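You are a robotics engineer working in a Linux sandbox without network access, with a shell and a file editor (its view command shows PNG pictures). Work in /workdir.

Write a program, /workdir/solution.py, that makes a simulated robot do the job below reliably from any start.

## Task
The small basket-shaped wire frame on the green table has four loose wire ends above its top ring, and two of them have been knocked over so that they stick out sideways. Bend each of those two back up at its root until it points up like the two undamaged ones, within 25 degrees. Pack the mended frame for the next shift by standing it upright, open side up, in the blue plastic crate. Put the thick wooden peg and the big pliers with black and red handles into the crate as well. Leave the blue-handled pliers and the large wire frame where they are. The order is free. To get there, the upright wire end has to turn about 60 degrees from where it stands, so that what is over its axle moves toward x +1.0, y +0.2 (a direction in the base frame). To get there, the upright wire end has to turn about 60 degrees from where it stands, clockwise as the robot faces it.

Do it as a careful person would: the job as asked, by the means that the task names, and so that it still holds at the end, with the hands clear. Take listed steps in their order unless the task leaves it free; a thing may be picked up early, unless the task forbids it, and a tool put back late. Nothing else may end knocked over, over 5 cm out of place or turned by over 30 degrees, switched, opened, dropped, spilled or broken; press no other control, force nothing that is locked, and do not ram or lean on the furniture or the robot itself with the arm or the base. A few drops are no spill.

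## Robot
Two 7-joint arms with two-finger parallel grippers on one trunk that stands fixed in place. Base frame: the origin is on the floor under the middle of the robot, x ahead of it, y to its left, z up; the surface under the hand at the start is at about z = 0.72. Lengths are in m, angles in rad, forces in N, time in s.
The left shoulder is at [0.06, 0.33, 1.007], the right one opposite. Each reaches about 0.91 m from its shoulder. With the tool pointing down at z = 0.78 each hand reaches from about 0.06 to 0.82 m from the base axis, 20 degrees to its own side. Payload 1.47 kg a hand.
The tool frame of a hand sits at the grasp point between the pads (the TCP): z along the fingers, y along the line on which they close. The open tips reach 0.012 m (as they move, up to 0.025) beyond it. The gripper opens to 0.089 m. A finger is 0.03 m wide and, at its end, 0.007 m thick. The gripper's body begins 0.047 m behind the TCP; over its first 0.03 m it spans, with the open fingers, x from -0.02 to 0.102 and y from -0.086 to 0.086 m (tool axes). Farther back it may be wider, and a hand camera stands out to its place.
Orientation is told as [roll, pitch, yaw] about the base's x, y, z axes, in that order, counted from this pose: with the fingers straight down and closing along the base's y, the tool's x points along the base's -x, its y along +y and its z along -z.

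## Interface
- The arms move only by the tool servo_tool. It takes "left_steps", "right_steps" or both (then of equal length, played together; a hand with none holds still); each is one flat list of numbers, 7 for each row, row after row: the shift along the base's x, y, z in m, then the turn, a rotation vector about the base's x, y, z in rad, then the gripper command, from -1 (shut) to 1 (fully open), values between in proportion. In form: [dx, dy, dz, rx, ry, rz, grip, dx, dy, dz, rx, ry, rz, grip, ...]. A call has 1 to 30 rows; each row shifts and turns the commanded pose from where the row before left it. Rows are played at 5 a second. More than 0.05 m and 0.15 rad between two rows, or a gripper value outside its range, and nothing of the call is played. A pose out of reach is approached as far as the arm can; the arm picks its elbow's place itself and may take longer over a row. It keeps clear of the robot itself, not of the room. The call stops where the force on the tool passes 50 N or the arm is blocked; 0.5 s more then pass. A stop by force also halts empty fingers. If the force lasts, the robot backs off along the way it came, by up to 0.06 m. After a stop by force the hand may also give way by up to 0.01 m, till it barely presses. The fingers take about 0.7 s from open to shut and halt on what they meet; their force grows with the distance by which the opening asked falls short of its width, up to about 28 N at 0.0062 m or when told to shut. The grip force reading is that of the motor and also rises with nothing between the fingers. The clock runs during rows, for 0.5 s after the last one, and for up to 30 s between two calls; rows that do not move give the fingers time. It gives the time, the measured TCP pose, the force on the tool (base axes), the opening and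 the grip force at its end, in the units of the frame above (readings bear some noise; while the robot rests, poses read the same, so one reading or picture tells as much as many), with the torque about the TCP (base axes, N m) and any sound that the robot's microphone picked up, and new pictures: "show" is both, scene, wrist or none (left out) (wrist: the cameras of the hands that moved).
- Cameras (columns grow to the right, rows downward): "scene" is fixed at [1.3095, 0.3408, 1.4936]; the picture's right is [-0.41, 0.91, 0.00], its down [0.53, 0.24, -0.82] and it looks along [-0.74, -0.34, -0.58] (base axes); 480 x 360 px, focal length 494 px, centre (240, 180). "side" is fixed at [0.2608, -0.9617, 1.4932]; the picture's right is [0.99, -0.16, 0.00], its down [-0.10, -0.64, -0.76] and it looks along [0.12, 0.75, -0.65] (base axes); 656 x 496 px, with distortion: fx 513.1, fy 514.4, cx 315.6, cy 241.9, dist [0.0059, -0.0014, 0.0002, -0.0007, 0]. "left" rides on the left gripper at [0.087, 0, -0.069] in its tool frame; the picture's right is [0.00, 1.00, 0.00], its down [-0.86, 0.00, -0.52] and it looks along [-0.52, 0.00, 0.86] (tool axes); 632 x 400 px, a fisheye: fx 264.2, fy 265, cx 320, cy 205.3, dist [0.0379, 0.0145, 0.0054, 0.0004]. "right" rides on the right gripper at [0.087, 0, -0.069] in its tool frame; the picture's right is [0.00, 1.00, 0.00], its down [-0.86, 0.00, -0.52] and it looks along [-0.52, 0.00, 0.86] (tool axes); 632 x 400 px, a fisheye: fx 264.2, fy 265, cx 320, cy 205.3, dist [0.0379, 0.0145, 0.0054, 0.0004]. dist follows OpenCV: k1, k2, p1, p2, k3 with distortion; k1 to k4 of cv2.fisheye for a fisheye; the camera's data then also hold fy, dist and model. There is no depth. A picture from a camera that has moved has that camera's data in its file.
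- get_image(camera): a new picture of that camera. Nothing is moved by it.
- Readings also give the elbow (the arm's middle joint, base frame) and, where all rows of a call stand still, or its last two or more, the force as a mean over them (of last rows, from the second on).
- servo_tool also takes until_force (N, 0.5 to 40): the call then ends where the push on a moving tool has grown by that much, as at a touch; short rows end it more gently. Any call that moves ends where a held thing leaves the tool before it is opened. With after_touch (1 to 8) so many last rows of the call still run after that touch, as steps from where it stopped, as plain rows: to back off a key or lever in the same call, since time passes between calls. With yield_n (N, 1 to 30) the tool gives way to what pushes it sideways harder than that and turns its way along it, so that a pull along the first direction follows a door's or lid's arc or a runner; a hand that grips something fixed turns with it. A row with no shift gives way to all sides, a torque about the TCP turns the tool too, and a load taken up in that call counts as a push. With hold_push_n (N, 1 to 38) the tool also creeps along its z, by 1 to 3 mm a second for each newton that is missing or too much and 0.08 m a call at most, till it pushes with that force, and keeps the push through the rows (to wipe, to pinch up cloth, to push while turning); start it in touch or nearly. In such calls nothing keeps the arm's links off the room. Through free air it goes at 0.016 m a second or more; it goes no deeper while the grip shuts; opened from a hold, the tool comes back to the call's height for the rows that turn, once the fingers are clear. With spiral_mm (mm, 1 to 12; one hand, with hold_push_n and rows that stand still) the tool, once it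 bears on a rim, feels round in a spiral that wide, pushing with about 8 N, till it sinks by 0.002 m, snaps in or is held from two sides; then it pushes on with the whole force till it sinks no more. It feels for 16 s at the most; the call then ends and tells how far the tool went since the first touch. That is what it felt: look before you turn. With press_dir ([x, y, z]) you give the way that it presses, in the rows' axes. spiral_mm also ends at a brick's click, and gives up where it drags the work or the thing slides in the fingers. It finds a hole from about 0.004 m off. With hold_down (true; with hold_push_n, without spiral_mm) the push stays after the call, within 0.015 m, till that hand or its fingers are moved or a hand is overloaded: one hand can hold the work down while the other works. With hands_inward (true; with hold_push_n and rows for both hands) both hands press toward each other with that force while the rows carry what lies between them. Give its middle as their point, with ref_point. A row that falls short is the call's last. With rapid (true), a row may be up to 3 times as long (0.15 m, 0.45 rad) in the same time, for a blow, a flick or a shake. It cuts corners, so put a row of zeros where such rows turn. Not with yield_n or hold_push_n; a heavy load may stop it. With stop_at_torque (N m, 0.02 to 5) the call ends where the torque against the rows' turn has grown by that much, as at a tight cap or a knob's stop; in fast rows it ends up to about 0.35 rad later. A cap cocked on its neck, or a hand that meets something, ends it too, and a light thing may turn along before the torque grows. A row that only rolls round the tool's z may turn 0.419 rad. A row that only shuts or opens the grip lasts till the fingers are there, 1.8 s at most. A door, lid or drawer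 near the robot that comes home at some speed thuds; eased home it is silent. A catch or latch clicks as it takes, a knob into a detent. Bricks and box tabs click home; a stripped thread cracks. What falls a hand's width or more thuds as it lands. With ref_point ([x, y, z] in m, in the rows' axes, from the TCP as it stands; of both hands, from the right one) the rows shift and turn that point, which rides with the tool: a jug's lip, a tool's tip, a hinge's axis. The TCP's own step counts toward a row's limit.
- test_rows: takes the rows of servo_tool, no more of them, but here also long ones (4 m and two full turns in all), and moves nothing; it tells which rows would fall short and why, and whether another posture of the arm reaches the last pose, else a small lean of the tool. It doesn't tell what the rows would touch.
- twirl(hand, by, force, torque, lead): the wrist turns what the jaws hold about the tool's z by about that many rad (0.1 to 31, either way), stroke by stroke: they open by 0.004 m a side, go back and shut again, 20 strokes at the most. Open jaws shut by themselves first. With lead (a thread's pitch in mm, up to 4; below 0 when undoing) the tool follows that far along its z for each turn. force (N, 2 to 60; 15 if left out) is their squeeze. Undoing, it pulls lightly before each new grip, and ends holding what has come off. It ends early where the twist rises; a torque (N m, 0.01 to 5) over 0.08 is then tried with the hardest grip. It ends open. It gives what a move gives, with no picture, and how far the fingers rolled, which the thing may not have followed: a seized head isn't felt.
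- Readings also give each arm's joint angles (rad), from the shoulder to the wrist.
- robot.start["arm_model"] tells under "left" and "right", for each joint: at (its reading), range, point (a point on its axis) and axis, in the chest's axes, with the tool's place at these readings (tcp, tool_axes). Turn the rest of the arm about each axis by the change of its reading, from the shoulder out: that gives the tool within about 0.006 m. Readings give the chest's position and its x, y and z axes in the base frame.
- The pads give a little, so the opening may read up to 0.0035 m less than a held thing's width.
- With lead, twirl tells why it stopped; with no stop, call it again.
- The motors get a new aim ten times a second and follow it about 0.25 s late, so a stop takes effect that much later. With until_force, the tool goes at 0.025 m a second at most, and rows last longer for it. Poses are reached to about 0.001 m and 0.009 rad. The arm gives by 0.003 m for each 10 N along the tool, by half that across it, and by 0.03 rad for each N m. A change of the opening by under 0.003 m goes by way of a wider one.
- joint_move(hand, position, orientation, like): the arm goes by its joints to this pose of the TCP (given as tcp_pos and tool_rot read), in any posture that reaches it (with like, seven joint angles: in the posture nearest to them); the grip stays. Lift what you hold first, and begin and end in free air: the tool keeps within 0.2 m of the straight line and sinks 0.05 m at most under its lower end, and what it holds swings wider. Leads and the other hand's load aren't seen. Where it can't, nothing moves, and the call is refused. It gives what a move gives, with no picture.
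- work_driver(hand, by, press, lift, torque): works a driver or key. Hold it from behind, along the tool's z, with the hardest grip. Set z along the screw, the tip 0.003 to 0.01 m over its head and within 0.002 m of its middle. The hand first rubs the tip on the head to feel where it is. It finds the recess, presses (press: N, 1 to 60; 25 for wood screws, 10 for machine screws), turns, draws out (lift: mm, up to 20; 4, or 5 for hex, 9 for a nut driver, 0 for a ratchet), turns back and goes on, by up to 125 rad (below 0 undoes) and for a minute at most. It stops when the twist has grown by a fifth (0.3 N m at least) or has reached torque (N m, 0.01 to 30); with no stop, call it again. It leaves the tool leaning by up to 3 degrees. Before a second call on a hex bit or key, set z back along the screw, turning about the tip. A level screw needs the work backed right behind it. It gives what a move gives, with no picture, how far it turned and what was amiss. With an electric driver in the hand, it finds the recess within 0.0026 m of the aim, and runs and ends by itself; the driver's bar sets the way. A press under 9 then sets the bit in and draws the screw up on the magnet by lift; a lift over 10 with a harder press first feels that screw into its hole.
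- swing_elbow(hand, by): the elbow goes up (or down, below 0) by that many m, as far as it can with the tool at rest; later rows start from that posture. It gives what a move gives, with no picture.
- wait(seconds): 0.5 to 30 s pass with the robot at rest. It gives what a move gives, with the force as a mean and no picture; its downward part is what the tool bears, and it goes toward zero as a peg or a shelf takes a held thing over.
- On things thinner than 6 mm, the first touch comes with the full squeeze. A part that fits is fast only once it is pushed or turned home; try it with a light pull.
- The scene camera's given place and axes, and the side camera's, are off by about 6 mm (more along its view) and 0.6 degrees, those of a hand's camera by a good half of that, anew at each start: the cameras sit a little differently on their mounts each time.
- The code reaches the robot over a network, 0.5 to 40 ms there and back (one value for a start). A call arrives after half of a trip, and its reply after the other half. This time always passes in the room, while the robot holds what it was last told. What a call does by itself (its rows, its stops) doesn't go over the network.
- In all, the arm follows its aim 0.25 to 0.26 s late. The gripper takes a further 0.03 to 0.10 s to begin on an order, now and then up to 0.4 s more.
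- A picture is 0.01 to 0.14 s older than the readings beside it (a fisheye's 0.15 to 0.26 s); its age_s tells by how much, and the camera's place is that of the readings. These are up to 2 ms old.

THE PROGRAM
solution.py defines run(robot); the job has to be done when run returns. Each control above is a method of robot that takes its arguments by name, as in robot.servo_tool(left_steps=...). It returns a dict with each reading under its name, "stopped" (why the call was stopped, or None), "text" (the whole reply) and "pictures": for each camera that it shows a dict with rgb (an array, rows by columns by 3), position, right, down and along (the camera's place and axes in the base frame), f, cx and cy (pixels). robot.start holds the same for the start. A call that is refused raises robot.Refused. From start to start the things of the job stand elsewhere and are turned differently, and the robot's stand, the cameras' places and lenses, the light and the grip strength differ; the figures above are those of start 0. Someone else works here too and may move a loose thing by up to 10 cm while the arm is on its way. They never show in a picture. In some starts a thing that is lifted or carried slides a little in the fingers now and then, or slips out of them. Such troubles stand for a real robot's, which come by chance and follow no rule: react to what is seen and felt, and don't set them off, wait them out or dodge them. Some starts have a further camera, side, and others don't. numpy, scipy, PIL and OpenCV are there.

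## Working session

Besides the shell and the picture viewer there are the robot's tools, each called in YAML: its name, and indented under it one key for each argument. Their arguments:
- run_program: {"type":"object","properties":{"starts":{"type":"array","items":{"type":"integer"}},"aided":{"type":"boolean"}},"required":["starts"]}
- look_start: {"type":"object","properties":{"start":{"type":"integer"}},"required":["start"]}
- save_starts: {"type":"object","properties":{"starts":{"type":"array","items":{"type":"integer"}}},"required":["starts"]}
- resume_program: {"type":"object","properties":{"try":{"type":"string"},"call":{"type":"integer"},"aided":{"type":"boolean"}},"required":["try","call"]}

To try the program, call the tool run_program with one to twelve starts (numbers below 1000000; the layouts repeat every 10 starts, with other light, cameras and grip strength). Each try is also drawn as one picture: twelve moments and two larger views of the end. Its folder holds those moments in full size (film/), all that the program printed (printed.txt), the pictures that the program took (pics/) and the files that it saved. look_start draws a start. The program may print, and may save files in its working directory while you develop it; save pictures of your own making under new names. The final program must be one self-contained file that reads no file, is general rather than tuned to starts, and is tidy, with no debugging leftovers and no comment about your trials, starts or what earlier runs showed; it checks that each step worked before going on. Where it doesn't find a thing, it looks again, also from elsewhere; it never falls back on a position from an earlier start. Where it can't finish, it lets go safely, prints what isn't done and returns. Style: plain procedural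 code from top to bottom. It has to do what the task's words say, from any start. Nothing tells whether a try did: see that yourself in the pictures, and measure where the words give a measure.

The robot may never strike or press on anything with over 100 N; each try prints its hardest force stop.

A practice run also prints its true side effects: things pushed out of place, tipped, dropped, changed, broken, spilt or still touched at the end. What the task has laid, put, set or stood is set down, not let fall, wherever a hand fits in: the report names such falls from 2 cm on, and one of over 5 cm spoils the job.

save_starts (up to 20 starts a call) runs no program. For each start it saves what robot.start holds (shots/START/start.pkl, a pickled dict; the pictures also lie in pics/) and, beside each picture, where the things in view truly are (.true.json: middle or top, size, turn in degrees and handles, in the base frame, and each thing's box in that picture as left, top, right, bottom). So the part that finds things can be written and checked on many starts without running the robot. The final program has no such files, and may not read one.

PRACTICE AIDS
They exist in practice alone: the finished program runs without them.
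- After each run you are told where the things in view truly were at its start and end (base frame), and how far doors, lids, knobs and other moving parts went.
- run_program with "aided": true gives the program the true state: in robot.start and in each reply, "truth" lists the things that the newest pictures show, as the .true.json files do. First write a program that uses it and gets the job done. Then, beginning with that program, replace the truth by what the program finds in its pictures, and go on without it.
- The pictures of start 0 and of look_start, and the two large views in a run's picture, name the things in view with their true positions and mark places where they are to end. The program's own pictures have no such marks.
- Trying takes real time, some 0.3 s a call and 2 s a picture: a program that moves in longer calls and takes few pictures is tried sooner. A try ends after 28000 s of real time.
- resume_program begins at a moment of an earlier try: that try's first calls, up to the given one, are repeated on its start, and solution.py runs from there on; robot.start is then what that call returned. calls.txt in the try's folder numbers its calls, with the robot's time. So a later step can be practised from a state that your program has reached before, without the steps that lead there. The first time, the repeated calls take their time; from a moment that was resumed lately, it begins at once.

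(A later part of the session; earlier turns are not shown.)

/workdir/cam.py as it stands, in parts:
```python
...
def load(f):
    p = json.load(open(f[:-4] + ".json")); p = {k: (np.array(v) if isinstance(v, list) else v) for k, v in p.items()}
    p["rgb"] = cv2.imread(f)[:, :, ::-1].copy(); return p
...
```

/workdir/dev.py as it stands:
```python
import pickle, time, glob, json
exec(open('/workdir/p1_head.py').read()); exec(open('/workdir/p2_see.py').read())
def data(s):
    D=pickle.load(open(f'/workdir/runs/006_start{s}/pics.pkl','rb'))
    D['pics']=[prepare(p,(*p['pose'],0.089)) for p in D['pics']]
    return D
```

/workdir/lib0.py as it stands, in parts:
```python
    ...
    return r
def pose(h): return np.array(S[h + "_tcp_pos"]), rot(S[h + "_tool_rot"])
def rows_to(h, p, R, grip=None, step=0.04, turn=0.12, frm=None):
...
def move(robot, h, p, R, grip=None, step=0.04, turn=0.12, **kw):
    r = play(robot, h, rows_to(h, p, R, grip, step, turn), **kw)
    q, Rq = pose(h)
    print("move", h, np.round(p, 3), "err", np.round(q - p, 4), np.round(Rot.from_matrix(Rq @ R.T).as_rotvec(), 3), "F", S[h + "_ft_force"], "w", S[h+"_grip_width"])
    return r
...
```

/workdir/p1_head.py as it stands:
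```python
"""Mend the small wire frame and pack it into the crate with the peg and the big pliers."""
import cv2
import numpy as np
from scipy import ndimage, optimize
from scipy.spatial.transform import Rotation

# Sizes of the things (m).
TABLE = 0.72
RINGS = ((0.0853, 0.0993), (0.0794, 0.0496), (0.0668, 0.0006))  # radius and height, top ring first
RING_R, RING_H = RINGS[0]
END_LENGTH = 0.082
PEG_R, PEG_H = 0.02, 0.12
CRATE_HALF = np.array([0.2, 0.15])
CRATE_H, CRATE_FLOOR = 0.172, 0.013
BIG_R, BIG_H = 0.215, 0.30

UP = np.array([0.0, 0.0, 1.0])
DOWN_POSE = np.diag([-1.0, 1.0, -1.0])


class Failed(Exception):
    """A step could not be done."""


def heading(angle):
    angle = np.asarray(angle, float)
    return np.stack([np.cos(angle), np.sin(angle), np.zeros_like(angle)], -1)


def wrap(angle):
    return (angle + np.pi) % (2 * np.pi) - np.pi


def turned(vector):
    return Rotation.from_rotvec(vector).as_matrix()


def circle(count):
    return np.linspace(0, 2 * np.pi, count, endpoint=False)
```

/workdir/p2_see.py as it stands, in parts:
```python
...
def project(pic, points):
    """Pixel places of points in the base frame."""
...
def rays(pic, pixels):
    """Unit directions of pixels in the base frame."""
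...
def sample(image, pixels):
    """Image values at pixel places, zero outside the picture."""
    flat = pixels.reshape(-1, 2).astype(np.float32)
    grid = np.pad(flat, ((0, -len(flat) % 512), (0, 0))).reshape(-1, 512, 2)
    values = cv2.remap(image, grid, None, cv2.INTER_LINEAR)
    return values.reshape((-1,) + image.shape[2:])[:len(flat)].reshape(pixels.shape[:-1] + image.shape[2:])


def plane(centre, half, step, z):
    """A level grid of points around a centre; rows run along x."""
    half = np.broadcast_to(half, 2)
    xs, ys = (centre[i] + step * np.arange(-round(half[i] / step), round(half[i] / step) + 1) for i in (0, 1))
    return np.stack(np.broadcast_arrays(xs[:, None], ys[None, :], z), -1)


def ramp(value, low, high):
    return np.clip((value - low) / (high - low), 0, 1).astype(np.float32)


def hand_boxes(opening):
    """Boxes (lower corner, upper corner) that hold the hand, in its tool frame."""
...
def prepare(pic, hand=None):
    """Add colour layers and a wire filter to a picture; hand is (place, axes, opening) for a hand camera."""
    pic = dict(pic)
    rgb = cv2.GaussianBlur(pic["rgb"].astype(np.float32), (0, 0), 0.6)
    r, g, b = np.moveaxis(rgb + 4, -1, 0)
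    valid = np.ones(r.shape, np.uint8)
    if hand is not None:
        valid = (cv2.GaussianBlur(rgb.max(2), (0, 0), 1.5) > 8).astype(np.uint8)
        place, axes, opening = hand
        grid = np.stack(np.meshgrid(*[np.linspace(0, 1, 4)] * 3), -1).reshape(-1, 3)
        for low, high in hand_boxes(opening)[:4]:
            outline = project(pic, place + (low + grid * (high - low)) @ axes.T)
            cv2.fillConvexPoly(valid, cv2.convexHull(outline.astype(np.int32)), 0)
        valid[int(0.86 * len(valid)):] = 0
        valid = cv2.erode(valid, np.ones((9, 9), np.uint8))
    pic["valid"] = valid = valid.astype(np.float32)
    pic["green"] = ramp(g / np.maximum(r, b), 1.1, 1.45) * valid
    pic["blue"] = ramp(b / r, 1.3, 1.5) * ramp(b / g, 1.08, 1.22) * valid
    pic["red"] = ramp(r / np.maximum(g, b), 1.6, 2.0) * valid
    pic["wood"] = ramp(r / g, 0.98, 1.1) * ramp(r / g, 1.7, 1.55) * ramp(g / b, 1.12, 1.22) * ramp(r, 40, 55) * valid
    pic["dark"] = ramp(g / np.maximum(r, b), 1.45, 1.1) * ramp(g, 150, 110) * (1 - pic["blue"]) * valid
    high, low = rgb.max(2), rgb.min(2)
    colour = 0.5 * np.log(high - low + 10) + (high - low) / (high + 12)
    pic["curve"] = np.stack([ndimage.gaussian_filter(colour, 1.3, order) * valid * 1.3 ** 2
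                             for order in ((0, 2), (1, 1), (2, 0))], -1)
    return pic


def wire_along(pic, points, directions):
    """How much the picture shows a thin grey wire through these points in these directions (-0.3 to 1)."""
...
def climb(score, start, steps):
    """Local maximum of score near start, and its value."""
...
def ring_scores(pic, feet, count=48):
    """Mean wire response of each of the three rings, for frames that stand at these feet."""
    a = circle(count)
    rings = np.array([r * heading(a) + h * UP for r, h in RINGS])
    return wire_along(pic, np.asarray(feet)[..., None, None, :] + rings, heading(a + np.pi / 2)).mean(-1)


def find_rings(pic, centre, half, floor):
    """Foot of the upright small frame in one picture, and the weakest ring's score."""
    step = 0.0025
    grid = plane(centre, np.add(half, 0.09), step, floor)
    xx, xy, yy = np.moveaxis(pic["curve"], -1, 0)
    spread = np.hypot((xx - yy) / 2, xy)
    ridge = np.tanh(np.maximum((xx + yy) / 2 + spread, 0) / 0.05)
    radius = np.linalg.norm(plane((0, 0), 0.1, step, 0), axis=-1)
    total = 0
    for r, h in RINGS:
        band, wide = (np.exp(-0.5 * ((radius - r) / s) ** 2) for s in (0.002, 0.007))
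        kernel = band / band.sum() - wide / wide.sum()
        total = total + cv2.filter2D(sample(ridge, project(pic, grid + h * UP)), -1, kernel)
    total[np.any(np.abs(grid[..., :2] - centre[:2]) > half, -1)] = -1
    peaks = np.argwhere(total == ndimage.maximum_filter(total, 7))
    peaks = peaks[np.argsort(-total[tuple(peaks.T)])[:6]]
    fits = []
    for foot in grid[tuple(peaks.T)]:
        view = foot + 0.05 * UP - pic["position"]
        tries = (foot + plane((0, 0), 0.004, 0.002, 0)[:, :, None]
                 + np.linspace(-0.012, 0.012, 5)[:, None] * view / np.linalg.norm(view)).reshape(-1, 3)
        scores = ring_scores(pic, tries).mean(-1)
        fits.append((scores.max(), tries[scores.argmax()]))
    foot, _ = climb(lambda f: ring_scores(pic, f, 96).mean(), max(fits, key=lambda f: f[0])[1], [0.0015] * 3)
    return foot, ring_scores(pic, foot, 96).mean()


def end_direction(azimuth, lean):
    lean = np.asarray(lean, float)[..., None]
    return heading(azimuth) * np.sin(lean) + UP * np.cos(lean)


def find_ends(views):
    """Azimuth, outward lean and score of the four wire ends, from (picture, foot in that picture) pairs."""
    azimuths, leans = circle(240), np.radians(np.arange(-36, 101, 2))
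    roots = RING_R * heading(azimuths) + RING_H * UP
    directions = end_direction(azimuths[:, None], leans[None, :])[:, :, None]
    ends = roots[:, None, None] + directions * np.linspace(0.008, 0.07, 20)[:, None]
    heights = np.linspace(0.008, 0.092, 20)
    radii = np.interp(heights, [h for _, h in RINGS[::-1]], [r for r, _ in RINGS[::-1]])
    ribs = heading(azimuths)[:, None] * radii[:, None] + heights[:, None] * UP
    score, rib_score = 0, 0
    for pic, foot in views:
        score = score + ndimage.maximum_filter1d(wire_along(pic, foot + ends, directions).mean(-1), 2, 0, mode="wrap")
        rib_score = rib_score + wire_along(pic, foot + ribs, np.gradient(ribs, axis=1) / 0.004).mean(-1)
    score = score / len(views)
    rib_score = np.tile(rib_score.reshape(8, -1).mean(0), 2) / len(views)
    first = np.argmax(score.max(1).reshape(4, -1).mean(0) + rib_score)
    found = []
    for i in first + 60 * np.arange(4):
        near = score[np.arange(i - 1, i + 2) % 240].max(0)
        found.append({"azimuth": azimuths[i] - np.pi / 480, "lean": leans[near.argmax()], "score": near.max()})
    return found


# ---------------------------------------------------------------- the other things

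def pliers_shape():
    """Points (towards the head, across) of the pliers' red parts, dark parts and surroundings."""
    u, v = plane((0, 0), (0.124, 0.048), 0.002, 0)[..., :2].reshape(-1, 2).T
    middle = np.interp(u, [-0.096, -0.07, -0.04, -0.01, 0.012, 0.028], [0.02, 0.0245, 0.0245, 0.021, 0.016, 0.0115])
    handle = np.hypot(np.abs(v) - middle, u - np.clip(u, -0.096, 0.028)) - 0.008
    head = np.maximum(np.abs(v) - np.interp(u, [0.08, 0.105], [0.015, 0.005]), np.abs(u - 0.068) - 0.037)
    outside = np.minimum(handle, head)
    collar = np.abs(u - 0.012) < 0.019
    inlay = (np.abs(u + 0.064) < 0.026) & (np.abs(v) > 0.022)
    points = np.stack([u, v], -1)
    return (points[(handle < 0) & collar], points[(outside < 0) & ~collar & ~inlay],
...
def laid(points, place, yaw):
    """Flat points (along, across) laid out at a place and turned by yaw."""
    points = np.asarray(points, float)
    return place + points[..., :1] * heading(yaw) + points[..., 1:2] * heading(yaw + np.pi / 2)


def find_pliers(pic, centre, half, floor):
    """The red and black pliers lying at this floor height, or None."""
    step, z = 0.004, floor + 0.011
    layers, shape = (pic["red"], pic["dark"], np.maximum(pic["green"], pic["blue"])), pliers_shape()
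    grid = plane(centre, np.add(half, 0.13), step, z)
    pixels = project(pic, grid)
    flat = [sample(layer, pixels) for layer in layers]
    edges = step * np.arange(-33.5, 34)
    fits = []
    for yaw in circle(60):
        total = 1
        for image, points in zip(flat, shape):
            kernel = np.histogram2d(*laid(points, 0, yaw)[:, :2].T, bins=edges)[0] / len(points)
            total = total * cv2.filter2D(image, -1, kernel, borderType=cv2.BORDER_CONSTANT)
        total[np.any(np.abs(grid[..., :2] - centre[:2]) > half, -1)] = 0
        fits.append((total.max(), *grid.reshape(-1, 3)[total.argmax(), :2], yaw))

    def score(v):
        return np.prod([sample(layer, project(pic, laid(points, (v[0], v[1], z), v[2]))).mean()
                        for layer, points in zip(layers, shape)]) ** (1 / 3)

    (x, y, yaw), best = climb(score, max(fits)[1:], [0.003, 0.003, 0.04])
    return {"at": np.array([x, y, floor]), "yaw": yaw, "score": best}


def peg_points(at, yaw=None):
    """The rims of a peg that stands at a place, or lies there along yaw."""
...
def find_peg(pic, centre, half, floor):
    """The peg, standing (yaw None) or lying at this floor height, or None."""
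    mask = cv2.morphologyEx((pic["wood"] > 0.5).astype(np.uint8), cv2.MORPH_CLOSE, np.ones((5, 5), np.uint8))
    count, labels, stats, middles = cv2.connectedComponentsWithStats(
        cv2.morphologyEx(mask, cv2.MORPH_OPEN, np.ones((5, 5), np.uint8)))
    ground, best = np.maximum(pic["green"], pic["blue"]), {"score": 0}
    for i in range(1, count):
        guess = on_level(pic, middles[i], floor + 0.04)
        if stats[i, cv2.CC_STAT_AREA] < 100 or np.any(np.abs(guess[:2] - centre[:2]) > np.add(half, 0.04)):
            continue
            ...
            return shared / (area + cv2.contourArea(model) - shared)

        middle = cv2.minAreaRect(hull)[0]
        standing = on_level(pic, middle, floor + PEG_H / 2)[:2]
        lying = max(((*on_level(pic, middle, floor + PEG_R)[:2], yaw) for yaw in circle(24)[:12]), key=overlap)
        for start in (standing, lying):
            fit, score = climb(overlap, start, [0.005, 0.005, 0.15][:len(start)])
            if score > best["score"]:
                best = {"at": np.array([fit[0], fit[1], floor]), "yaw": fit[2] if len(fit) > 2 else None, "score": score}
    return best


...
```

View /workdir/v/m.png

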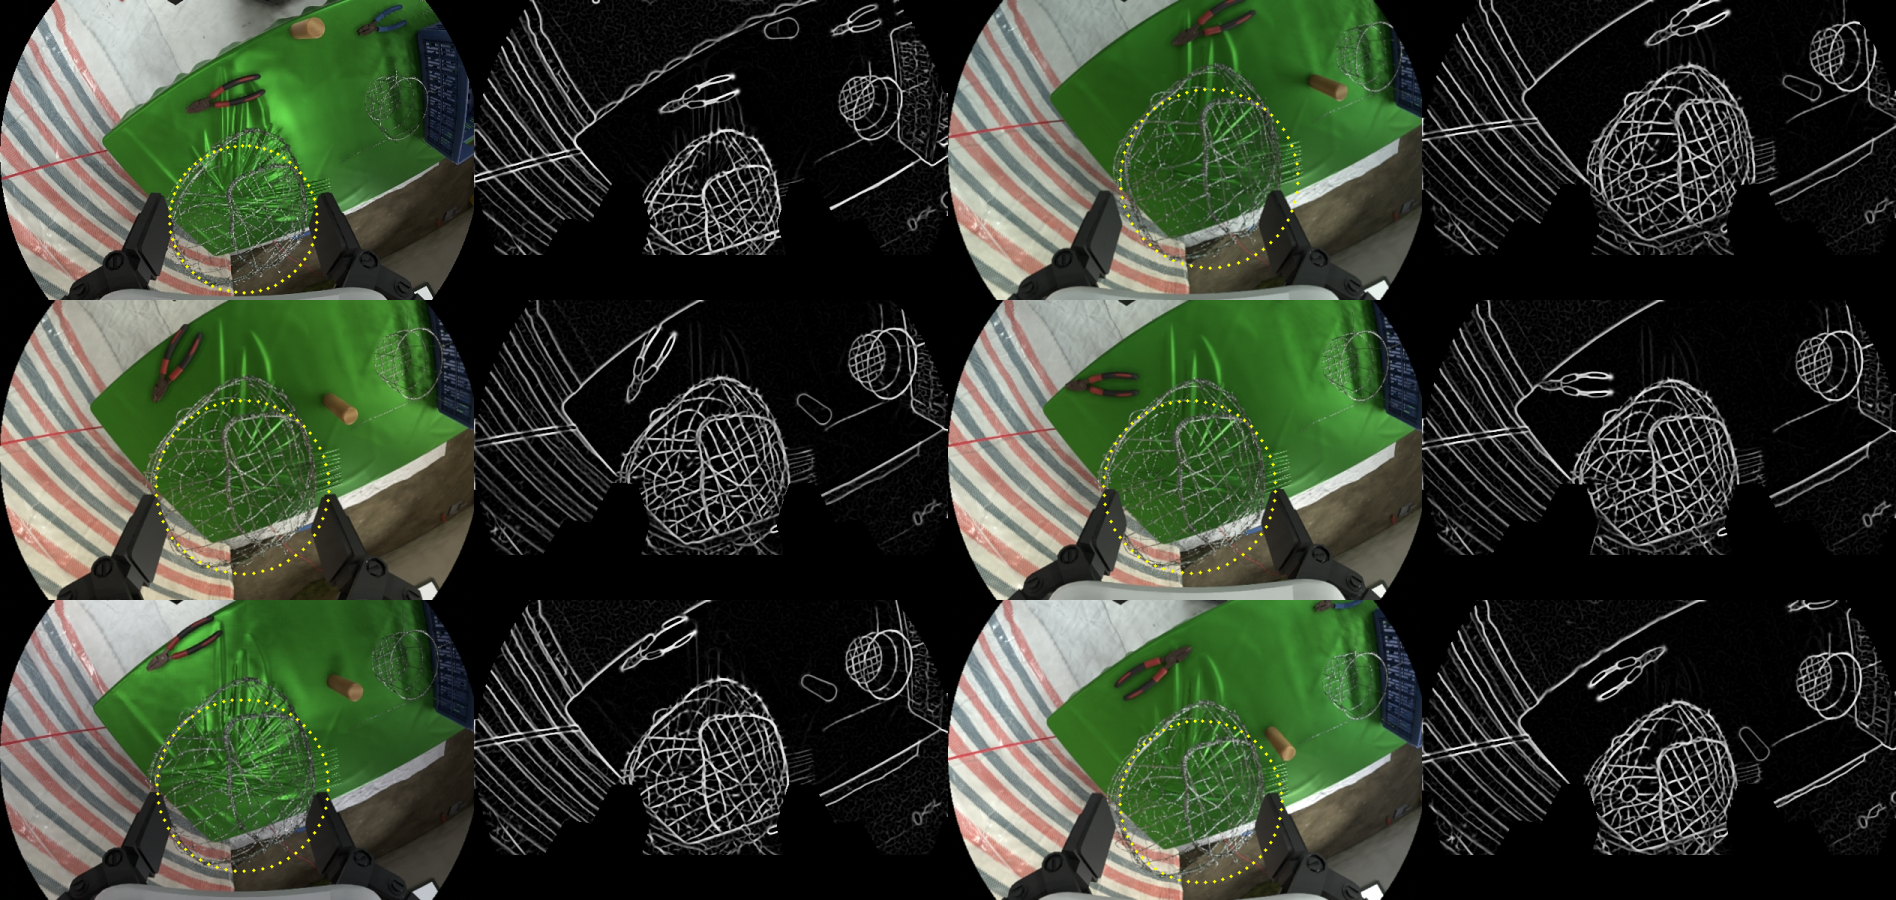

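```bash
cd /workdir && cat > t10.py <<'E'
exec(open('dev.py').read())
g=np.stack(np.meshgrid(np.arange(-.26,.26,.005),np.arange(-.26,.26,.005),np.arange(.725,1.06,.01),indexing='ij'),-1)
votes=np.zeros(g.shape[:3])
for s in range(20,30):
    D=data(s); T=D['T']; P=D['pics']
    c=np.array(T['large wire frame']['centre'])*[1,1,0]
    for pic in P:
        xx, xy, yy = np.moveaxis(pic["curve"], -1, 0)
        ridge = ((xx + yy) / 2 + np.hypot((xx - yy) / 2, xy))>0.06
        m=ridge.astype(np.uint8)|(pic['green']<0.5)
        k=cv2.getStructuringElement(cv2.MORPH_ELLIPSE,(41,41))
        m=cv2.morphologyEx(m.astype(np.uint8),cv2.MORPH_CLOSE,k)
        d=g+c-pic['position']
        votes+=(sample((1-m).astype(np.float32),project(pic,g+c))>0.5)&(d@pic['along']>0.02)
occ=votes<2
np.save('v/occ.npy',occ)
print('z   ',list(range(60,271,15)))
for k in range(0,occ.shape[2],2):
    row=[]
    for a in range(60,271,15):
        rs=np.arange(0,.255,.0025); p=rs[:,None]*heading(np.radians(a))
        o=occ[((p[:,0]+.26)/.005).round().astype(int),((p[:,1]+.26)/.005).round().astype(int),k]
        row.append(int(1000*rs[np.nonzero(o)[0].max()]) if o.any() else 0)
    print(f"{g[0,0,k,2]:.3f}",row)
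E
python3 t10.py
```

```text
z    [60, 75, 90, 105, 120, 135, 150, 165, 180, 195, 210, 225, 240, 255, 270]
0.725 [202, 187, 175, 172, 165, 157, 152, 140, 117, 105, 100, 102, 112, 130, 252]
0.745 [210, 192, 185, 187, 192, 180, 172, 157, 140, 125, 122, 122, 127, 142, 252]
0.765 [212, 192, 182, 187, 197, 200, 192, 177, 162, 142, 135, 137, 142, 252, 252]
0.785 [215, 197, 182, 187, 197, 215, 215, 192, 177, 162, 152, 157, 182, 252, 252]
0.805 [215, 207, 182, 182, 197, 215, 227, 202, 187, 172, 170, 172, 222, 252, 252]
0.825 [212, 217, 175, 182, 197, 222, 232, 207, 195, 182, 175, 192, 252, 252, 252]
0.845 [215, 217, 182, 182, 197, 222, 232, 212, 195, 187, 182, 200, 252, 252, 252]
0.865 [220, 207, 185, 177, 195, 222, 237, 217, 205, 192, 197, 215, 252, 252, 252]
0.885 [250, 207, 195, 172, 192, 222, 237, 217, 212, 197, 197, 222, 252, 252, 252]
0.905 [252, 197, 192, 172, 187, 215, 232, 225, 217, 197, 202, 252, 252, 252, 252]
0.925 [252, 197, 185, 177, 187, 215, 245, 225, 217, 197, 202, 252, 252, 252, 252]
0.945 [252, 207, 182, 182, 187, 215, 250, 225, 212, 197, 210, 252, 252, 252, 252]
0.965 [252, 252, 182, 182, 187, 215, 252, 230, 205, 202, 252, 252, 252, 252, 252]
0.985 [252, 252, 185, 172, 180, 207, 252, 230, 212, 202, 252, 252, 252, 252, 252]
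1.005 [252, 252, 252, 177, 187, 215, 252, 235, 212, 212, 252, 252, 252, 252, 252]
1.025 [252, 252, 252, 182, 180, 215, 252, 240, 212, 245, 252, 252, 252, 252, 252]
1.045 [252, 252, 252, 202, 185, 207, 252, 245, 217, 252, 252, 252, 252, 252, 252]
```

```bash
cd /workdir && python3 - <<'E'
s=open('p2_see.py').read()
s=s.replace('''                             for order in ((0, 2), (1, 1), (2, 0))], -1)
    return pic
''','''                             for order in ((0, 2), (1, 1), (2, 0))], -1)
    xx, xy, yy = np.moveaxis(pic["curve"], -1, 0)
    pic["ridge"] = np.maximum((xx + yy) / 2 + np.hypot((xx - yy) / 2, xy), 0)
    return pic
''')
s=s.replace('''    xx, xy, yy = np.moveaxis(pic["curve"], -1, 0)
    spread = np.hypot((xx - yy) / 2, xy)
    ridge = np.tanh(np.maximum((xx + yy) / 2 + spread, 0) / 0.05)
''','''    ridge = np.tanh(pic["ridge"] / 0.05)
''')
s+='''

def find_big_frame(pic):
    """The large frame, taken as a ball full of wires."""
    density = cv2.GaussianBlur(ramp(pic["ridge"], 0.03, 0.1) * (1 - pic["blue"]), (0, 0), 5)
    pixels = np.argwhere(pic["valid"][::6, ::6] > 0)[:, ::-1] * 6
    wires, d = np.minimum(density[pixels[:, 1], pixels[:, 0]], 0.3) - 0.15, rays(pic, pixels.astype(float))

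    def filled(v):
        way = np.array([v[0], v[1], TABLE + BIG_H / 2]) - pic["position"]
        miss = np.sqrt(np.maximum(way @ way - np.maximum(d @ way, 0) ** 2, 0))
        inside, band = ramp(miss, 0.205, 0.185), ramp(miss, 0.26, 0.24)
        return (wires @ inside / (inside.sum() + 50) - wires @ (band - inside) / ((band - inside).sum() + 50)) / 0.3

    start = max(plane((0.65, -0.4), (0.25, 0.4), 0.04, 0).reshape(-1, 3)[:, :2], key=filled)
    (x, y), score = climb(filled, start, [0.02, 0.02])
    return {"at": np.array([x, y, TABLE]), "score": score}
'''
open('p2_see.py','w').write(s)
E
cat > t11.py <<'E'
exec(open('dev.py').read())
np.set_printoptions(suppress=True,linewidth=200)
for s in range(20,30):
    D=data(s); T=D['T']; P=D['pics']
    c=np.array(T['large wire frame']['centre']);o=[];t=time.time()
    for i in (0,1,8,10):
        f=find_big_frame(P[i])
        o.append(f"{np.round((f['at']-c)[:2]*1000)} {f['score']:.2f}")
    print(s,o,f"{time.time()-t:.1f}")
E
python3 t11.py
```

```text
20 ['[-31.  27.] 0.60', '[-30.  80.] 0.41', '[-13.  65.] 0.47', '[-26.  50.] 0.50'] 0.1
21 ['[-40.  13.] 0.50', '[-41.  64.] 0.46', '[-14.  66.] 0.57', '[-27.  28.] 0.48'] 0.1
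22 ['[-38.  18.] 0.63', '[-33.  85.] 0.54', '[-17.  70.] 0.58', '[-23.  53.] 0.54'] 0.1
23 ['[-34.  16.] 0.55', '[-25.  85.] 0.44', '[-31.  54.] 0.49', '[-24.  59.] 0.49'] 0.1
24 ['[-35.  11.] 0.55', '[-28.  86.] 0.53', '[-23.  57.] 0.50', '[-36.  44.] 0.51'] 0.1
25 ['[-41.  36.] 0.59', '[-33.  76.] 0.45', '[-36.  66.] 0.43', '[-29.  38.] 0.48'] 0.1
26 ['[-34.   9.] 0.54', '[-22.  74.] 0.57', '[-19.  75.] 0.54', '[-28.  53.] 0.57'] 0.1
27 ['[-31.  18.] 0.58', '[-28.  74.] 0.48', '[-24.  69.] 0.53', '[-34.  45.] 0.52'] 0.1
28 ['[-29.  24.] 0.54', '[-30.  89.] 0.48', '[-13.  81.] 0.40', '[ 20. -19.] 0.59'] 0.1
29 ['[-32.  16.] 0.62', '[-25.  85.] 0.51', '[-30.  48.] 0.55', '[-29.  57.] 0.49'] 0.1
```

```bash
cd /workdir && cat > p1_head.py <<'E'
"""Mend the small wire frame and pack it into the crate with the peg and the big pliers."""
import cv2
import numpy as np
from scipy import ndimage, optimize
from scipy.spatial.transform import Rotation

# Sizes of the things (m, rad).
TABLE = 0.72
RINGS = ((0.0853, 0.0993), (0.0794, 0.0496), (0.0668, 0.0006))  # radius and height, top ring first
RING_R, RING_H = RINGS[0]
END_LENGTH, UPRIGHT = 0.082, np.radians(3.5)  # a wire end, and the outward lean of an undamaged one
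PEG_R, PEG_H = 0.02, 0.12
CRATE_HALF = np.array([0.2, 0.15])
CRATE_H, CRATE_WALL, CRATE_FLOOR = 0.172, 0.019, 0.013
BIG_R, BIG_H = 0.19, 0.30

# The robot.
SIDE = {"left": 1, "right": -1}
SHOULDER = np.array([0.06, 0.33, 1.007])
OPEN = 0.089
UP = np.array([0.0, 0.0, 1.0])
DOWN_POSE = np.diag([-1.0, 1.0, -1.0])

# What is known while the job runs.
NOW = {}    # the latest readings
AIM = {}    # for each hand, the yaw and the opening last asked for
SEEN = {}   # the things that stand or lie somewhere, by name
HELD = {}   # for each hand that holds a thing: its name, how it stood, and the pose that gripped it
BARE = {}   # a grid over the table, and where on it bare cloth has been seen


class Failed(Exception):
    """A step could not be done."""


def heading(angle):
    angle = np.asarray(angle, float)
    return np.stack([np.cos(angle), np.sin(angle), np.zeros_like(angle)], -1)


def wrap(angle):
    return (angle + np.pi) % (2 * np.pi) - np.pi


def turned(vector):
    return Rotation.from_rotvec(vector).as_matrix()


def circle(count):
    return np.linspace(0, 2 * np.pi, count, endpoint=False)


def apart(a, b):
    """Level distance between two places."""
    return np.hypot(a[0] - b[0], a[1] - b[1])


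E
python3 - <<'E'
s=open('/workdir/p2_see.py').read()
a=s.index('def end_direction'); b=s.index('# ---------------------------------------------------------------- the other things')
s=s[:a]+'''def end_direction(azimuth, lean):
    lean = np.asarray(lean, float)[..., None]
    return heading(azimuth) * np.sin(lean) + UP * np.cos(lean)


def rib_points(azimuths):
    heights = np.linspace(0.006, RING_H - 0.004, 20)
    radii = np.interp(heights, [h for _, h in RINGS[::-1]], [r for r, _ in RINGS[::-1]])
    return heading(azimuths)[:, None] * radii[:, None] + heights[:, None] * UP


def end_scores(pic, foot, azimuths, leans, rib):
    """Evidence for a wire end at each azimuth and lean; what rings, ribs or fingers cover counts little."""
    unclear = (1 - pic["valid"]).astype(np.float32)
    wires = [r * heading(np.linspace(0, 2 * np.pi, 49)) + h * UP for r, h in RINGS] + list(rib_points(rib + circle(8)))
    cv2.polylines(unclear, [np.round(project(pic, foot + w)).astype(np.int32) for w in wires], False, 1, 3)
    directions = end_direction(azimuths[:, None], leans[None, :])[:, :, None]
    points = (foot + RING_R * heading(azimuths)[:, None, None] + RING_H * UP
              + directions * np.linspace(0.008, 0.07, 24)[:, None])
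    clear = sample(1 - unclear, project(pic, points))
    return (clear * wire_along(pic, points, directions) + 0.35 * (1 - clear)).mean(-1)


def find_ends(views):
    """Azimuth of a wire end, the outward leans of all four in turn, and how sure the least sure of them is.

    views are pairs of a picture and the frame's foot in it.
    """
    azimuths, leans = circle(360), np.radians(np.arange(-36, 101, 2))
    ribs = rib_points(azimuths)
    rib_score = sum(wire_along(pic, foot + ribs, np.gradient(ribs, axis=1) / 0.004).mean(-1) for pic, foot in views)
    rib = azimuths[rib_score.reshape(8, -1).mean(0).argmax()]
    around = (rib + circle(8)[:, None] + np.radians([-1, 0, 1])).ravel()
    score = np.mean([end_scores(pic, foot, around, leans, rib).reshape(8, 3, -1).max(1) for pic, foot in views], 0)
    first = int(score[1::2].max(1).sum() > score[::2].max(1).sum())
    found, sure = [], []
    for row in score[first::2]:
        rival = np.abs(leans - leans[row.argmax()]) > np.radians(17)
        found.append(np.average(leans[~rival], weights=np.exp(row[~rival] / 0.03)))
        sure.append(row.max() - row[rival].max())
    return rib + first * np.pi / 4, np.array(found), min(sure)


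'''+s[b:]
s=s.replace('''"""Foot of the upright small frame in one picture, and the weakest ring's score."""''','''"""The small frame standing upright at about this floor height, found by its three rings."""''')
s=s.replace('''    foot, _ = climb(lambda f: ring_scores(pic, f, 96).mean(), max(fits, key=lambda f: f[0])[1], [0.0015] * 3)
    return foot, ring_scores(pic, foot, 96).mean()''','''    foot, score = climb(lambda f: ring_scores(pic, f, 96).mean(), max(fits, key=lambda f: f[0])[1], [0.0015] * 3)
    return {"at": np.array([foot[0], foot[1], floor]), "foot": foot, "score": score}''')
open('/workdir/p2_see.py','w').write(s)
E
cat > t7.py <<'E'
exec(open('dev.py').read())
np.set_printoptions(suppress=True,linewidth=200)
for s in range(20,30):
    D=data(s); T=D['T']; F=T['small started wire frame']; c=np.array(F['centre'])
    V={i:(D['pics'][i],find_rings(D['pics'][i],c,0.05,TABLE)['foot']) for i in (0,1,4,5,6,7)}
    o=[]
    for sel in ((1,),(0,1),(4,),(7,),(4,5),(6,7)):
        az,L,sure=find_ends([V[i] for i in sel])
        d=np.degrees(wrap(az-np.radians(F['yaw']+13.4))); k=round(d/90)
        o.append(f"{d-90*k:.0f}{np.round(np.degrees(np.roll(L,k))).astype(int)}{sure:.2f}")
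    print(s,' | '.join(o))
E
python3 t7.py
```

```text
20 -0[65  5 12 65]0.05 | -0[64  3  3 66]0.06 | -1[65  5  6 64]0.59 | -0[64  3  5 65]0.59 | -0[66  4  3 63]0.36 | -0[64  3  5 65]0.38
21 -0[ 63 -21  66  64]0.02 | 1[ 61 -22  34  62]0.00 | -0[65 -2  5 63]0.59 | -0[65  4  5 63]0.49 | -0[65  1  5 63]0.35 | -0[65  2  5 64]0.38
22 1[65  6  9 61]0.03 | 1[64  8  7 64]0.16 | 1[65  5  5 63]0.59 | -0[64  5  4 64]0.60 | -0[64  5  6 64]0.36 | -0[63  4  5 64]0.34
23 1[61  4  6 63]0.03 | 1[62  3  8 63]0.05 | -0[64  4  8 64]0.50 | -1[64  4  5 63]0.50 | -0[65  2  4 64]0.34 | -0[64  3  4 63]0.29
24 1[ 66 -20 -30  61]0.05 | 1[ 63 -20   6  61]0.04 | -1[65  5  5 64]0.64 | -0[64  4  5 64]0.48 | -0[65  4  4 64]0.45 | -0[64  5  5 64]0.28
25 1[65  5  8 63]0.17 | -0[64  6  5 65]0.22 | 1[65  3  4 64]0.48 | 1[65  4  4 63]0.50 | 1[67  5  4 64]0.32 | 1[65  4  4 64]0.31
26 -0[61  4 12 65]0.03 | -0[64  3  6 65]0.15 | -1[65  4  5 64]0.45 | -0[63  4  5 64]0.59 | -0[66  3  4 63]0.29 | -0[63  4  5 64]0.35
27 1[ 59   4 -32  63]0.06 | 1[63  4  4 65]0.00 | 1[65  4  7 63]0.49 | 1[64  2  4 63]0.63 | 1[65  3  6 63]0.30 | 1[64  5  4 63]0.35
28 1[56  5  9 62]0.02 | 1[64  5  5 63]0.03 | -0[63  4  6 64]0.54 | -0[64  6  3 64]0.43 | 1[64  4  5 63]0.36 | -0[66  5  4 64]0.24
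29 -0[63  4 13 67]0.02 | 1[61  7  9 62]0.10 | -0[66  5  5 63]0.46 | -1[64  2  5 64]0.57 | -0[64  4  4 63]0.35 | -0[65  4  5 61]0.37
```

```bash
cd /workdir && cat > p3_move.py <<'E'


# ---------------------------------------------------------------- room around the things

def pliers_rods(pliers):
    """Both handles and the head, as rods (one end, other end, radius)."""
    ends = laid([[-0.096, 0.024], [0.02, 0.017], [-0.096, -0.024], [0.02, -0.017], [0.02, 0], [0.095, 0]],
                pliers["at"] + 0.009 * UP, pliers["yaw"])
    return [(a, b, 0.011) for a, b in ends.reshape(3, 2, 3)]


def end_rods(frame):
    azimuths = frame["yaw"] + circle(4)
    roots = frame["at"] + RING_R * heading(azimuths) + RING_H * UP
    return [(a, b, 0.002) for a, b in zip(roots, roots + END_LENGTH * end_direction(azimuths, frame["leans"]))]


def outline(name, thing):
    """Points all over the outside of a thing."""
    if name == "peg":
        rims = peg_points(thing["at"], None if thing["standing"] else thing["yaw"]).reshape(2, -1, 3)
        return np.linspace(*rims, 5).reshape(-1, 3)
    if name == "pliers":
        offsets = laid([[0.01, 0], [-0.01, 0], [0, 0.01], [0, -0.01]], -0.009 * UP, thing["yaw"])
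        return np.vstack([np.linspace(a, b, 5) + offset for a, b, _ in pliers_rods(thing) for offset in offsets])
    return np.vstack([thing["at"] + r * heading(circle(24)) + h * UP for r, h in RINGS]
                     + [np.linspace(a, b, 5) for a, b, _ in end_rods(thing)])


def crate_place(point):
    """A place along and across the crate, from its middle."""
    return ((point - SEEN["crate"]["at"]) @ turned(SEEN["crate"]["yaw"] * UP))[..., :2]


def in_crate(point):
    return "crate" in SEEN and bool(np.all(np.abs(crate_place(point)) < CRATE_HALF - CRATE_WALL / 2))


def gap(points, skip=()):
    """Distance of each point from the nearest thing seen, below zero inside it."""
    columns, rods = [], []
    for name, thing in SEEN.items():
        if name in skip:
            continue
        d = points - thing["at"]
        radius, height = np.hypot(d[..., 0], d[..., 1]), d[..., 2]
        if name == "crate":
            wall = np.abs(crate_place(points)) - CRATE_HALF + CRATE_WALL / 2
            wall = np.linalg.norm(np.maximum(wall, 0), axis=-1) - np.minimum(wall.max(-1), 0)
            columns.append((wall - CRATE_WALL / 2, height - CRATE_H))
        elif name == "big frame":
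            columns.append((radius - BIG_R, height - BIG_H))
        elif name == "frame":
            rods += end_rods(thing)
            if "basket" not in skip:
                columns.append((radius - RING_R - 0.002, height - RING_H - 0.002))
        elif name == "pliers":
            rods += pliers_rods(thing)
        elif thing["standing"]:
            columns.append((radius - PEG_R, height - PEG_H))
        else:
            rods.append((*laid([[-0.05, 0], [0.05, 0]], thing["at"] + PEG_R * UP, thing["yaw"]), PEG_R))
    least = np.ones(points.shape[:-1])
    for beside, above in columns:
        outside = np.hypot(np.maximum(beside, 0), np.maximum(above, 0))
        least = np.minimum(least, outside + np.minimum(np.maximum(beside, above), 0))
    for a, b, radius in rods:
        part = np.clip((points - a) @ (b - a) / ((b - a) @ (b - a)), 0, 1)
        least = np.minimum(least, np.linalg.norm(points - a - part[..., None] * (b - a), axis=-1) - radius)
    return least


def hand_points(opening, first=0):
    """Points on the outside of the hand's boxes, from the given box on, in the tool frame."""
    points = []
    for low, high in hand_boxes(opening)[first:]:
        counts = np.minimum(np.ceil((high - low) / 0.015).astype(int) + 1, 7)
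        grid = np.stack(np.meshgrid(*map(np.linspace, low, high, counts)), -1).reshape(-1, 3)
        points.append(grid[np.any((grid == low) | (grid == high), -1)])
    return np.vstack(points)


def load_points(hand):
    """Points of the thing that a hand holds, in its tool frame."""
    if hand not in HELD:
        return np.zeros((0, 3))
    name, thing, pose = HELD[hand]
    return (outline(name, thing) - pose[:3]) @ axes_of(pose)


def clearance(poses, points, skip=()):
    """Least gap between the things seen and points of the tool frame, over some poses."""
    poses = np.atleast_2d(poses)
    return gap(poses[:, None, :3] + points @ np.swapaxes(axes_of(poses), 1, 2), skip).min()


# ---------------------------------------------------------------- poses
# A pose is [x, y, z, yaw, tilt about x, tilt about y]. The yaw is not wrapped: the wrist has end stops.

def make_pose(at, yaw, lean=0.0, toward=0.0):
    """The hand points down, but for its back, which leans toward an azimuth."""
    return np.array([*at, yaw, *(lean * heading(toward + np.pi / 2))[:2]])


def axes_of(pose):
    tilt = np.concatenate([pose[..., 4:], np.zeros_like(pose[..., :1])], -1)
    return turned(tilt) @ turned(pose[..., 3:4] * UP) @ DOWN_POSE


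def shifted(pose, by):
    return pose + np.array([*by, 0, 0, 0])


def backed(pose, by):
    """The pose drawn back along its fingers."""
    return shifted(pose, -by * axes_of(pose)[:, 2])


def pose_now(hand):
    axes = Rotation.from_euler("xyz", NOW[hand + "_tool_rot"]).as_matrix() @ DOWN_POSE
    tilt = np.cross(UP, -axes[:, 2])
    tilt *= np.arctan2(np.linalg.norm(tilt), -axes[2, 2]) / (np.linalg.norm(tilt) + 1e-12)
    x, y, _ = -turned(-tilt) @ axes[:, 0]
    yaw = AIM[hand]["yaw"]
    return np.array([*NOW[hand + "_tcp_pos"], yaw + wrap(np.arctan2(y, x) - yaw), *tilt[:2]])


def for_hand(hand, poses):
    """The poses with their yaw between this wrist's end stops, and the least reach that they leave to spare."""
    poses, side = np.array(poses), SIDE[hand]
    along = axes_of(poses)[..., 2]
    arm = poses[:, :3] - 0.247 * along - SHOULDER * (1, side, 1)
    out = arm - np.sum(arm * along, 1, keepdims=True) * along
    stretch = np.linalg.norm(arm - 0.076 * out / np.linalg.norm(out, axis=1, keepdims=True), axis=1)
    twist = side * (poses[:, 3] - np.arctan2(arm[:, 1], arm[:, 0]))
    whole_turns = twist[-1] - twist[-1] % (2 * np.pi)
    poses[:, 3] -= side * whole_turns
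    twist_left = np.pi - 0.12 - np.abs(twist - whole_turns - np.pi)
    return poses, min((0.649 - stretch).min(), (stretch - 0.15).min(), 0.12 * twist_left.min())


def rows_along(start, poses, opening, step, turn=0.125):
    rows = []
    for goal in poses:
        count = int(max(np.linalg.norm((goal - start)[:3]) / step, np.linalg.norm((goal - start)[3:]) / turn)) + 1
        way = np.linspace(start, goal, count + 1)
        axes = axes_of(way)
        turns = Rotation.from_matrix(axes[1:] @ np.swapaxes(axes[:-1], 1, 2)).as_rotvec()
        rows += np.column_stack([np.diff(way[:, :3], axis=0), turns, [2 * opening / OPEN - 1] * count]).tolist()
        start = goal
    return rows


def ranked(hand, options, points, skip=(), wanted=0.025):
    """The options (poses, cost, label) that a hand can reach, best first, with their clearance."""
    plans = []
    for poses, cost, label in options:
        poses, spare = for_hand(hand, poses)
        if spare > 0.004:
            room = clearance(poses, points, skip)
            turn = abs(poses[0, 3] - AIM[hand]["yaw"])
            merit = min(room, wanted) + 0.3 * min(spare, 0.035) - cost - 0.0004 * turn
            plans.append({"hand": hand, "poses": poses, "room": room, "merit": merit, "label": label})
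    return sorted(plans, key=lambda plan: -plan["merit"])


def first_reachable(robot, plans):
    """The first of the plans that the robot's own check passes."""
    for plan in plans[:15]:
        hand, poses = plan["hand"], plan["poses"]
        rows = rows_along(pose_now(hand), poses, AIM[hand]["opening"], 0.3, 0.8)
        if not any("fall short" in key for key in robot.test_rows(**{hand + "_steps": sum(rows, [])})):
            return plan
    raise Failed("no way for a hand to get there")


# ---------------------------------------------------------------- moving

def play(robot, hand, rows, **options):
    """Play rows, and tell why they were stopped, if they were."""
    for i in range(0, len(rows), 30):
        NOW.update(robot.servo_tool(**{hand + "_steps": sum(rows[i:i + 30], [])}, **options))
        if NOW["stopped"]:
            return NOW["stopped"]
    return None


def glide(robot, hand, poses, step=0.045, **options):
    """Move through poses in straight lines; tell why the move was stopped, if it was."""
    start = pose_now(hand)
    step, turn = (min(step, 0.03), 0.1) if hand in HELD else (step, 0.125)
    for part in np.array_split(np.array(poses), 1):
        rows = rows_along(start, part, AIM[hand]["opening"], step, turn)
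    stopped = play(robot, hand, rows, **options)
    AIM[hand]["yaw"] = poses[-1][3] if not stopped else start[3]
    return stopped


def move(robot, hand, goal, step=0.045, exact=True, **options):
    """Move in a straight line, and make sure of getting there."""
    for _ in range(3):
        stopped = glide(robot, hand, [goal], step, **options)
        if stopped:
            raise Failed(f"the {hand} hand was stopped: {stopped}")
        miss = np.abs(pose_now(hand) - goal)
        if not exact or (miss[:3].max() < 0.004 and miss[3:].max() < 0.04):
            return
    raise Failed(f"the {hand} hand fell short")


def travel(robot, hand, goal, exact=True):
    """Go to a pose by the lowest way that clears everything."""
    start = pose_now(hand)
    points = np.vstack([hand_points(AIM[hand]["opening"]), load_points(hand)])
    wanted = min(0.035, clearance([start, goal], points) - 0.004)

    def free(a, b):
        count = int(np.linalg.norm((b - a)[:3]) / 0.02 + np.linalg.norm((b - a)[3:]) / 0.15) + 2
        return clearance(np.linspace(a, b, count), points) > wanted

    if not free(start, goal):
        for z in np.arange(max(start[2], goal[2]), 1.2, 0.02):
            way = [shifted(pose, (z - pose[2]) * UP) for pose in (start, goal)]
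            if free(*way):
                break
        for pose in way:
            if np.abs(pose - pose_now(hand)).max() > 0.005:
                move(robot, hand, pose, exact=False)
    move(robot, hand, goal, exact=exact)


def set_fingers(robot, hand, opening):
    AIM[hand]["opening"] = opening
    play(robot, hand, [[0.0] * 6 + [2 * opening / OPEN - 1]])
    return NOW[hand + "_grip_width"]


def park(robot, hand):
    side = SIDE[hand]
    goal = make_pose((0.3, side * 0.56, 1.12), side * 1.4)
    if apart(pose_now(hand), goal) > 0.03:
        travel(robot, hand, goal, exact=False)
E
```

```text
(no output)
```

```bash
cd /workdir && python3 - <<'E'
import pickle,numpy as np
S=pickle.load(open('shots/0/start.pkl','rb'))
for h in ('left','right'):
    m=S['arm_model'][h]
    print(h, m if not isinstance(m,dict) else {k:(v[-1] if k=='joints' else v) for k,v in m.items()})
for s in list(range(0,20))+list(range(30,50)):
    S=pickle.load(open(f'shots/{s}/start.pkl','rb'))
    if s%4==0: print(s,S['left_tcp_pos'],S['right_tcp_pos'],S['left_tool_rot'],list(S['pictures']))
E
```

```text
left {'at': [1.21876, -0.47752, -0.49393, 1.98496, -0.21974, 1.58389, -2.3719], 'range': [[-3.05433, 3.05433], [-2.02458, 2.05949], [-3.05433, 3.05433], [-0.05236, 3.15905], [-3.05433, 3.05433], [-1.65806, 3.10669], [-3.05433, 3.05433]], 'point': [[0.06, 0.33, 0.0], [0.06, 0.33, 0.0], [0.0136, 0.4564, 0.2602], [0.0511, 0.4265, 0.2815], [0.308, 0.2009, 0.3616], [0.308, 0.2009, 0.3616], [0.3626, 0.148, 0.2646]], 'axis': [[0.0, 0.0, -1.0], [0.9387, 0.3447, 0.0], [0.1584, -0.4314, -0.8881], [0.6814, 0.6987, -0.2179], [-0.7179, 0.696, -0.0131], [0.6961, 0.718, 0.0], [0.0, 0.0, 1.0]], 'slides': [False, False, False, False, False, False, False], 'tcp': [0.3626, 0.148, 0.1148], 'tool_axes':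 [[-1.0, 0.0003, 0.0], [0.0003, 1.0, 0.0], [0.0, 0.0, -1.0]]}
right {'at': [1.1849, -0.61575, -0.48171, 2.10452, -0.27105, 1.59593, -2.36684], 'range': [[-3.05433, 3.05433], [-2.02458, 2.05949], [-3.05433, 3.05433], [-0.05236, 3.15905], [-3.05433, 3.05433], [-1.65806, 3.10669], [-3.05433, 3.05433]], 'point': [[0.06, -0.33, 0.0], [0.06, -0.33, 0.0], [-0.0037, -0.4868, 0.2392], [0.0331, -0.4608, 0.266], [0.291, -0.2375, 0.3494], [0.291, -0.2375, 0.3494], [0.3454, -0.1843, 0.2524]], 'axis': [[0.0, 0.0, 1.0], [-0.9265, 0.3764, 0.0], [-0.2174, -0.5352, 0.8163], [-0.6786, 0.684, 0.2676], [0.7146, 0.6991, 0.0255], [-0.6993, 0.7148, 0.0001], [0.0001, 0.0002, -1.0]], 'slides': [False, False, False, False, False, False, False], 'tcp': [0.3454, -0.1843, 0.1026], 'tool_axes': [[-1.0, 0.0003, -0.0001], [0.0003, 1.0, 0.0002], [0.0001, 0.0002, -1.0]]}
0 [0.3625, 0.1478, 1.1216] [0.3453, -0.1844, 1.1097] [0.0, 0.0, 0.0] ['scene', 'right', 'left', 'side']
4 [0.351, 0.1738, 1.1651] [0.36, -0.1544, 1.1645] [0.002, 0.002, 0.0] ['scene', 'right', 'left', 'side']
8 [0.3599, 0.1548, 1.1292] [0.361, -0.1519, 1.1529] [0.0, 0.0, 0.0] ['scene', 'right', 'left', 'side']
12 [0.3385, 0.1965, 1.146] [0.3604, -0.1533, 1.1762] [0.002, -0.002, 0.0] ['scene', 'right', 'left', 'side']
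16 [0.3411, 0.1924, 1.1734] [0.3839, -0.0769, 1.1216] [0.0, 0.0, 0.0] ['scene', 'right', 'left', 'side']
32 [0.3611, 0.152, 1.1188] [0.3642, -0.1437, 1.116] [0.0, 0.0, 0.0] ['scene', 'right', 'left', 'side']
36 [0.3153, 0.2323, 1.2106] [0.382, -0.0866, 1.1809] [0.0, 0.0, 0.0] ['scene', 'right', 'left', 'side']
40 [0.3644, 0.1429, 1.1965] [0.3337, -0.205, 1.1975] [0.0, 0.0, 0.0] ['scene', 'right', 'left', 'side']
44 [0.3576, 0.1595, 1.1168] [0.3479, -0.1797, 1.1252] [0.0, 0.0, 0.0] ['scene', 'right', 'left', 'side']
48 [0.3593, 0.1556, 1.1513] [0.3498, -0.176, 1.1982] [0.0, 0.0, 0.0] ['scene', 'right', 'left', 'side']
```

```bash
cd /workdir && wc -l p1_head.py p2_see.py p3_move.py && python3 - <<'E'
s=open('p3_move.py').read()
s=s.replace('''    x, y, _ = -turned(-tilt) @ axes[:, 0]
    yaw = AIM[hand]["yaw"]
    return np.array([*NOW[hand + "_tcp_pos"], yaw + wrap(np.arctan2(y, x) - yaw), *tilt[:2]])
''','''    x, y, _ = -turned(-tilt) @ axes[:, 0]
    place = np.array(NOW[hand + "_tcp_pos"])
    arm = place - 0.247 * axes[:, 2] - SHOULDER * (1, SIDE[hand], 1)
    rough = np.arctan2(arm[1], arm[0]) + SIDE[hand] * (NOW[hand + "_joint angles"][-1] + np.pi)
    return np.array([*place, rough + wrap(np.arctan2(y, x) - rough), *tilt[:2]])
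''')
s=s.replace('''    plans = []
    for poses, cost, label in options:''','''    plans, yaw = [], pose_now(hand)[3]
    for poses, cost, label in options:''')
s=s.replace('''            turn = abs(poses[0, 3] - AIM[hand]["yaw"])
            merit = min(room, wanted) + 0.3 * min(spare, 0.035) - cost - 0.0004 * turn
''','''            merit = min(room, wanted) + 0.3 * min(spare, 0.035) - cost - 0.0004 * abs(poses[0, 3] - yaw)
''')
s=s.replace('''    start = pose_now(hand)
    step, turn = (min(step, 0.03), 0.1) if hand in HELD else (step, 0.125)
    for part in np.array_split(np.array(poses), 1):
        rows = rows_along(start, part, AIM[hand]["opening"], step, turn)
    stopped = play(robot, hand, rows, **options)
    AIM[hand]["yaw"] = poses[-1][3] if not stopped else start[3]
    return stopped
''','''    step, turn = (min(step, 0.03), 0.1) if hand in HELD else (step, 0.125)
    return play(robot, hand, rows_along(pose_now(hand), poses, ASKED[hand], step, turn), **options)
''')
s=s.replace('AIM[hand]["opening"]','ASKED[hand]')
open('p3_move.py','w').write(s)
s=open('p1_head.py').read()
s=s.replace("AIM = {}    # for each hand, the yaw and the opening last asked for","ASKED = {}  # for each hand, the opening last asked for")
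open('p1_head.py','w').write(s)
s=open('p2_see.py').read()
s=s.replace('''                best = {"at": np.array([fit[0], fit[1], floor]), "yaw": fit[2] if len(fit) > 2 else None, "score": score}''','''                best = {"at": np.array([fit[0], fit[1], floor]), "yaw": fit[2] if len(fit) > 2 else 0.0,
                        "standing": len(fit) == 2, "score": score}''')
s=s.replace('''"""The peg, standing (yaw None) or lying at this floor height, or None."""''','''"""The peg, standing or lying at this floor height, found by its outline."""''')
s=s.replace('''"""The red and black pliers lying at this floor height, or None."""''','''"""The red and black pliers lying at this floor height; the yaw points to their head."""''')
open('p2_see.py','w').write(s)
E
grep -n "AIM" p*.py
```

```text
   57 p1_head.py
  330 p2_see.py
  242 p3_move.py
  629 total
```

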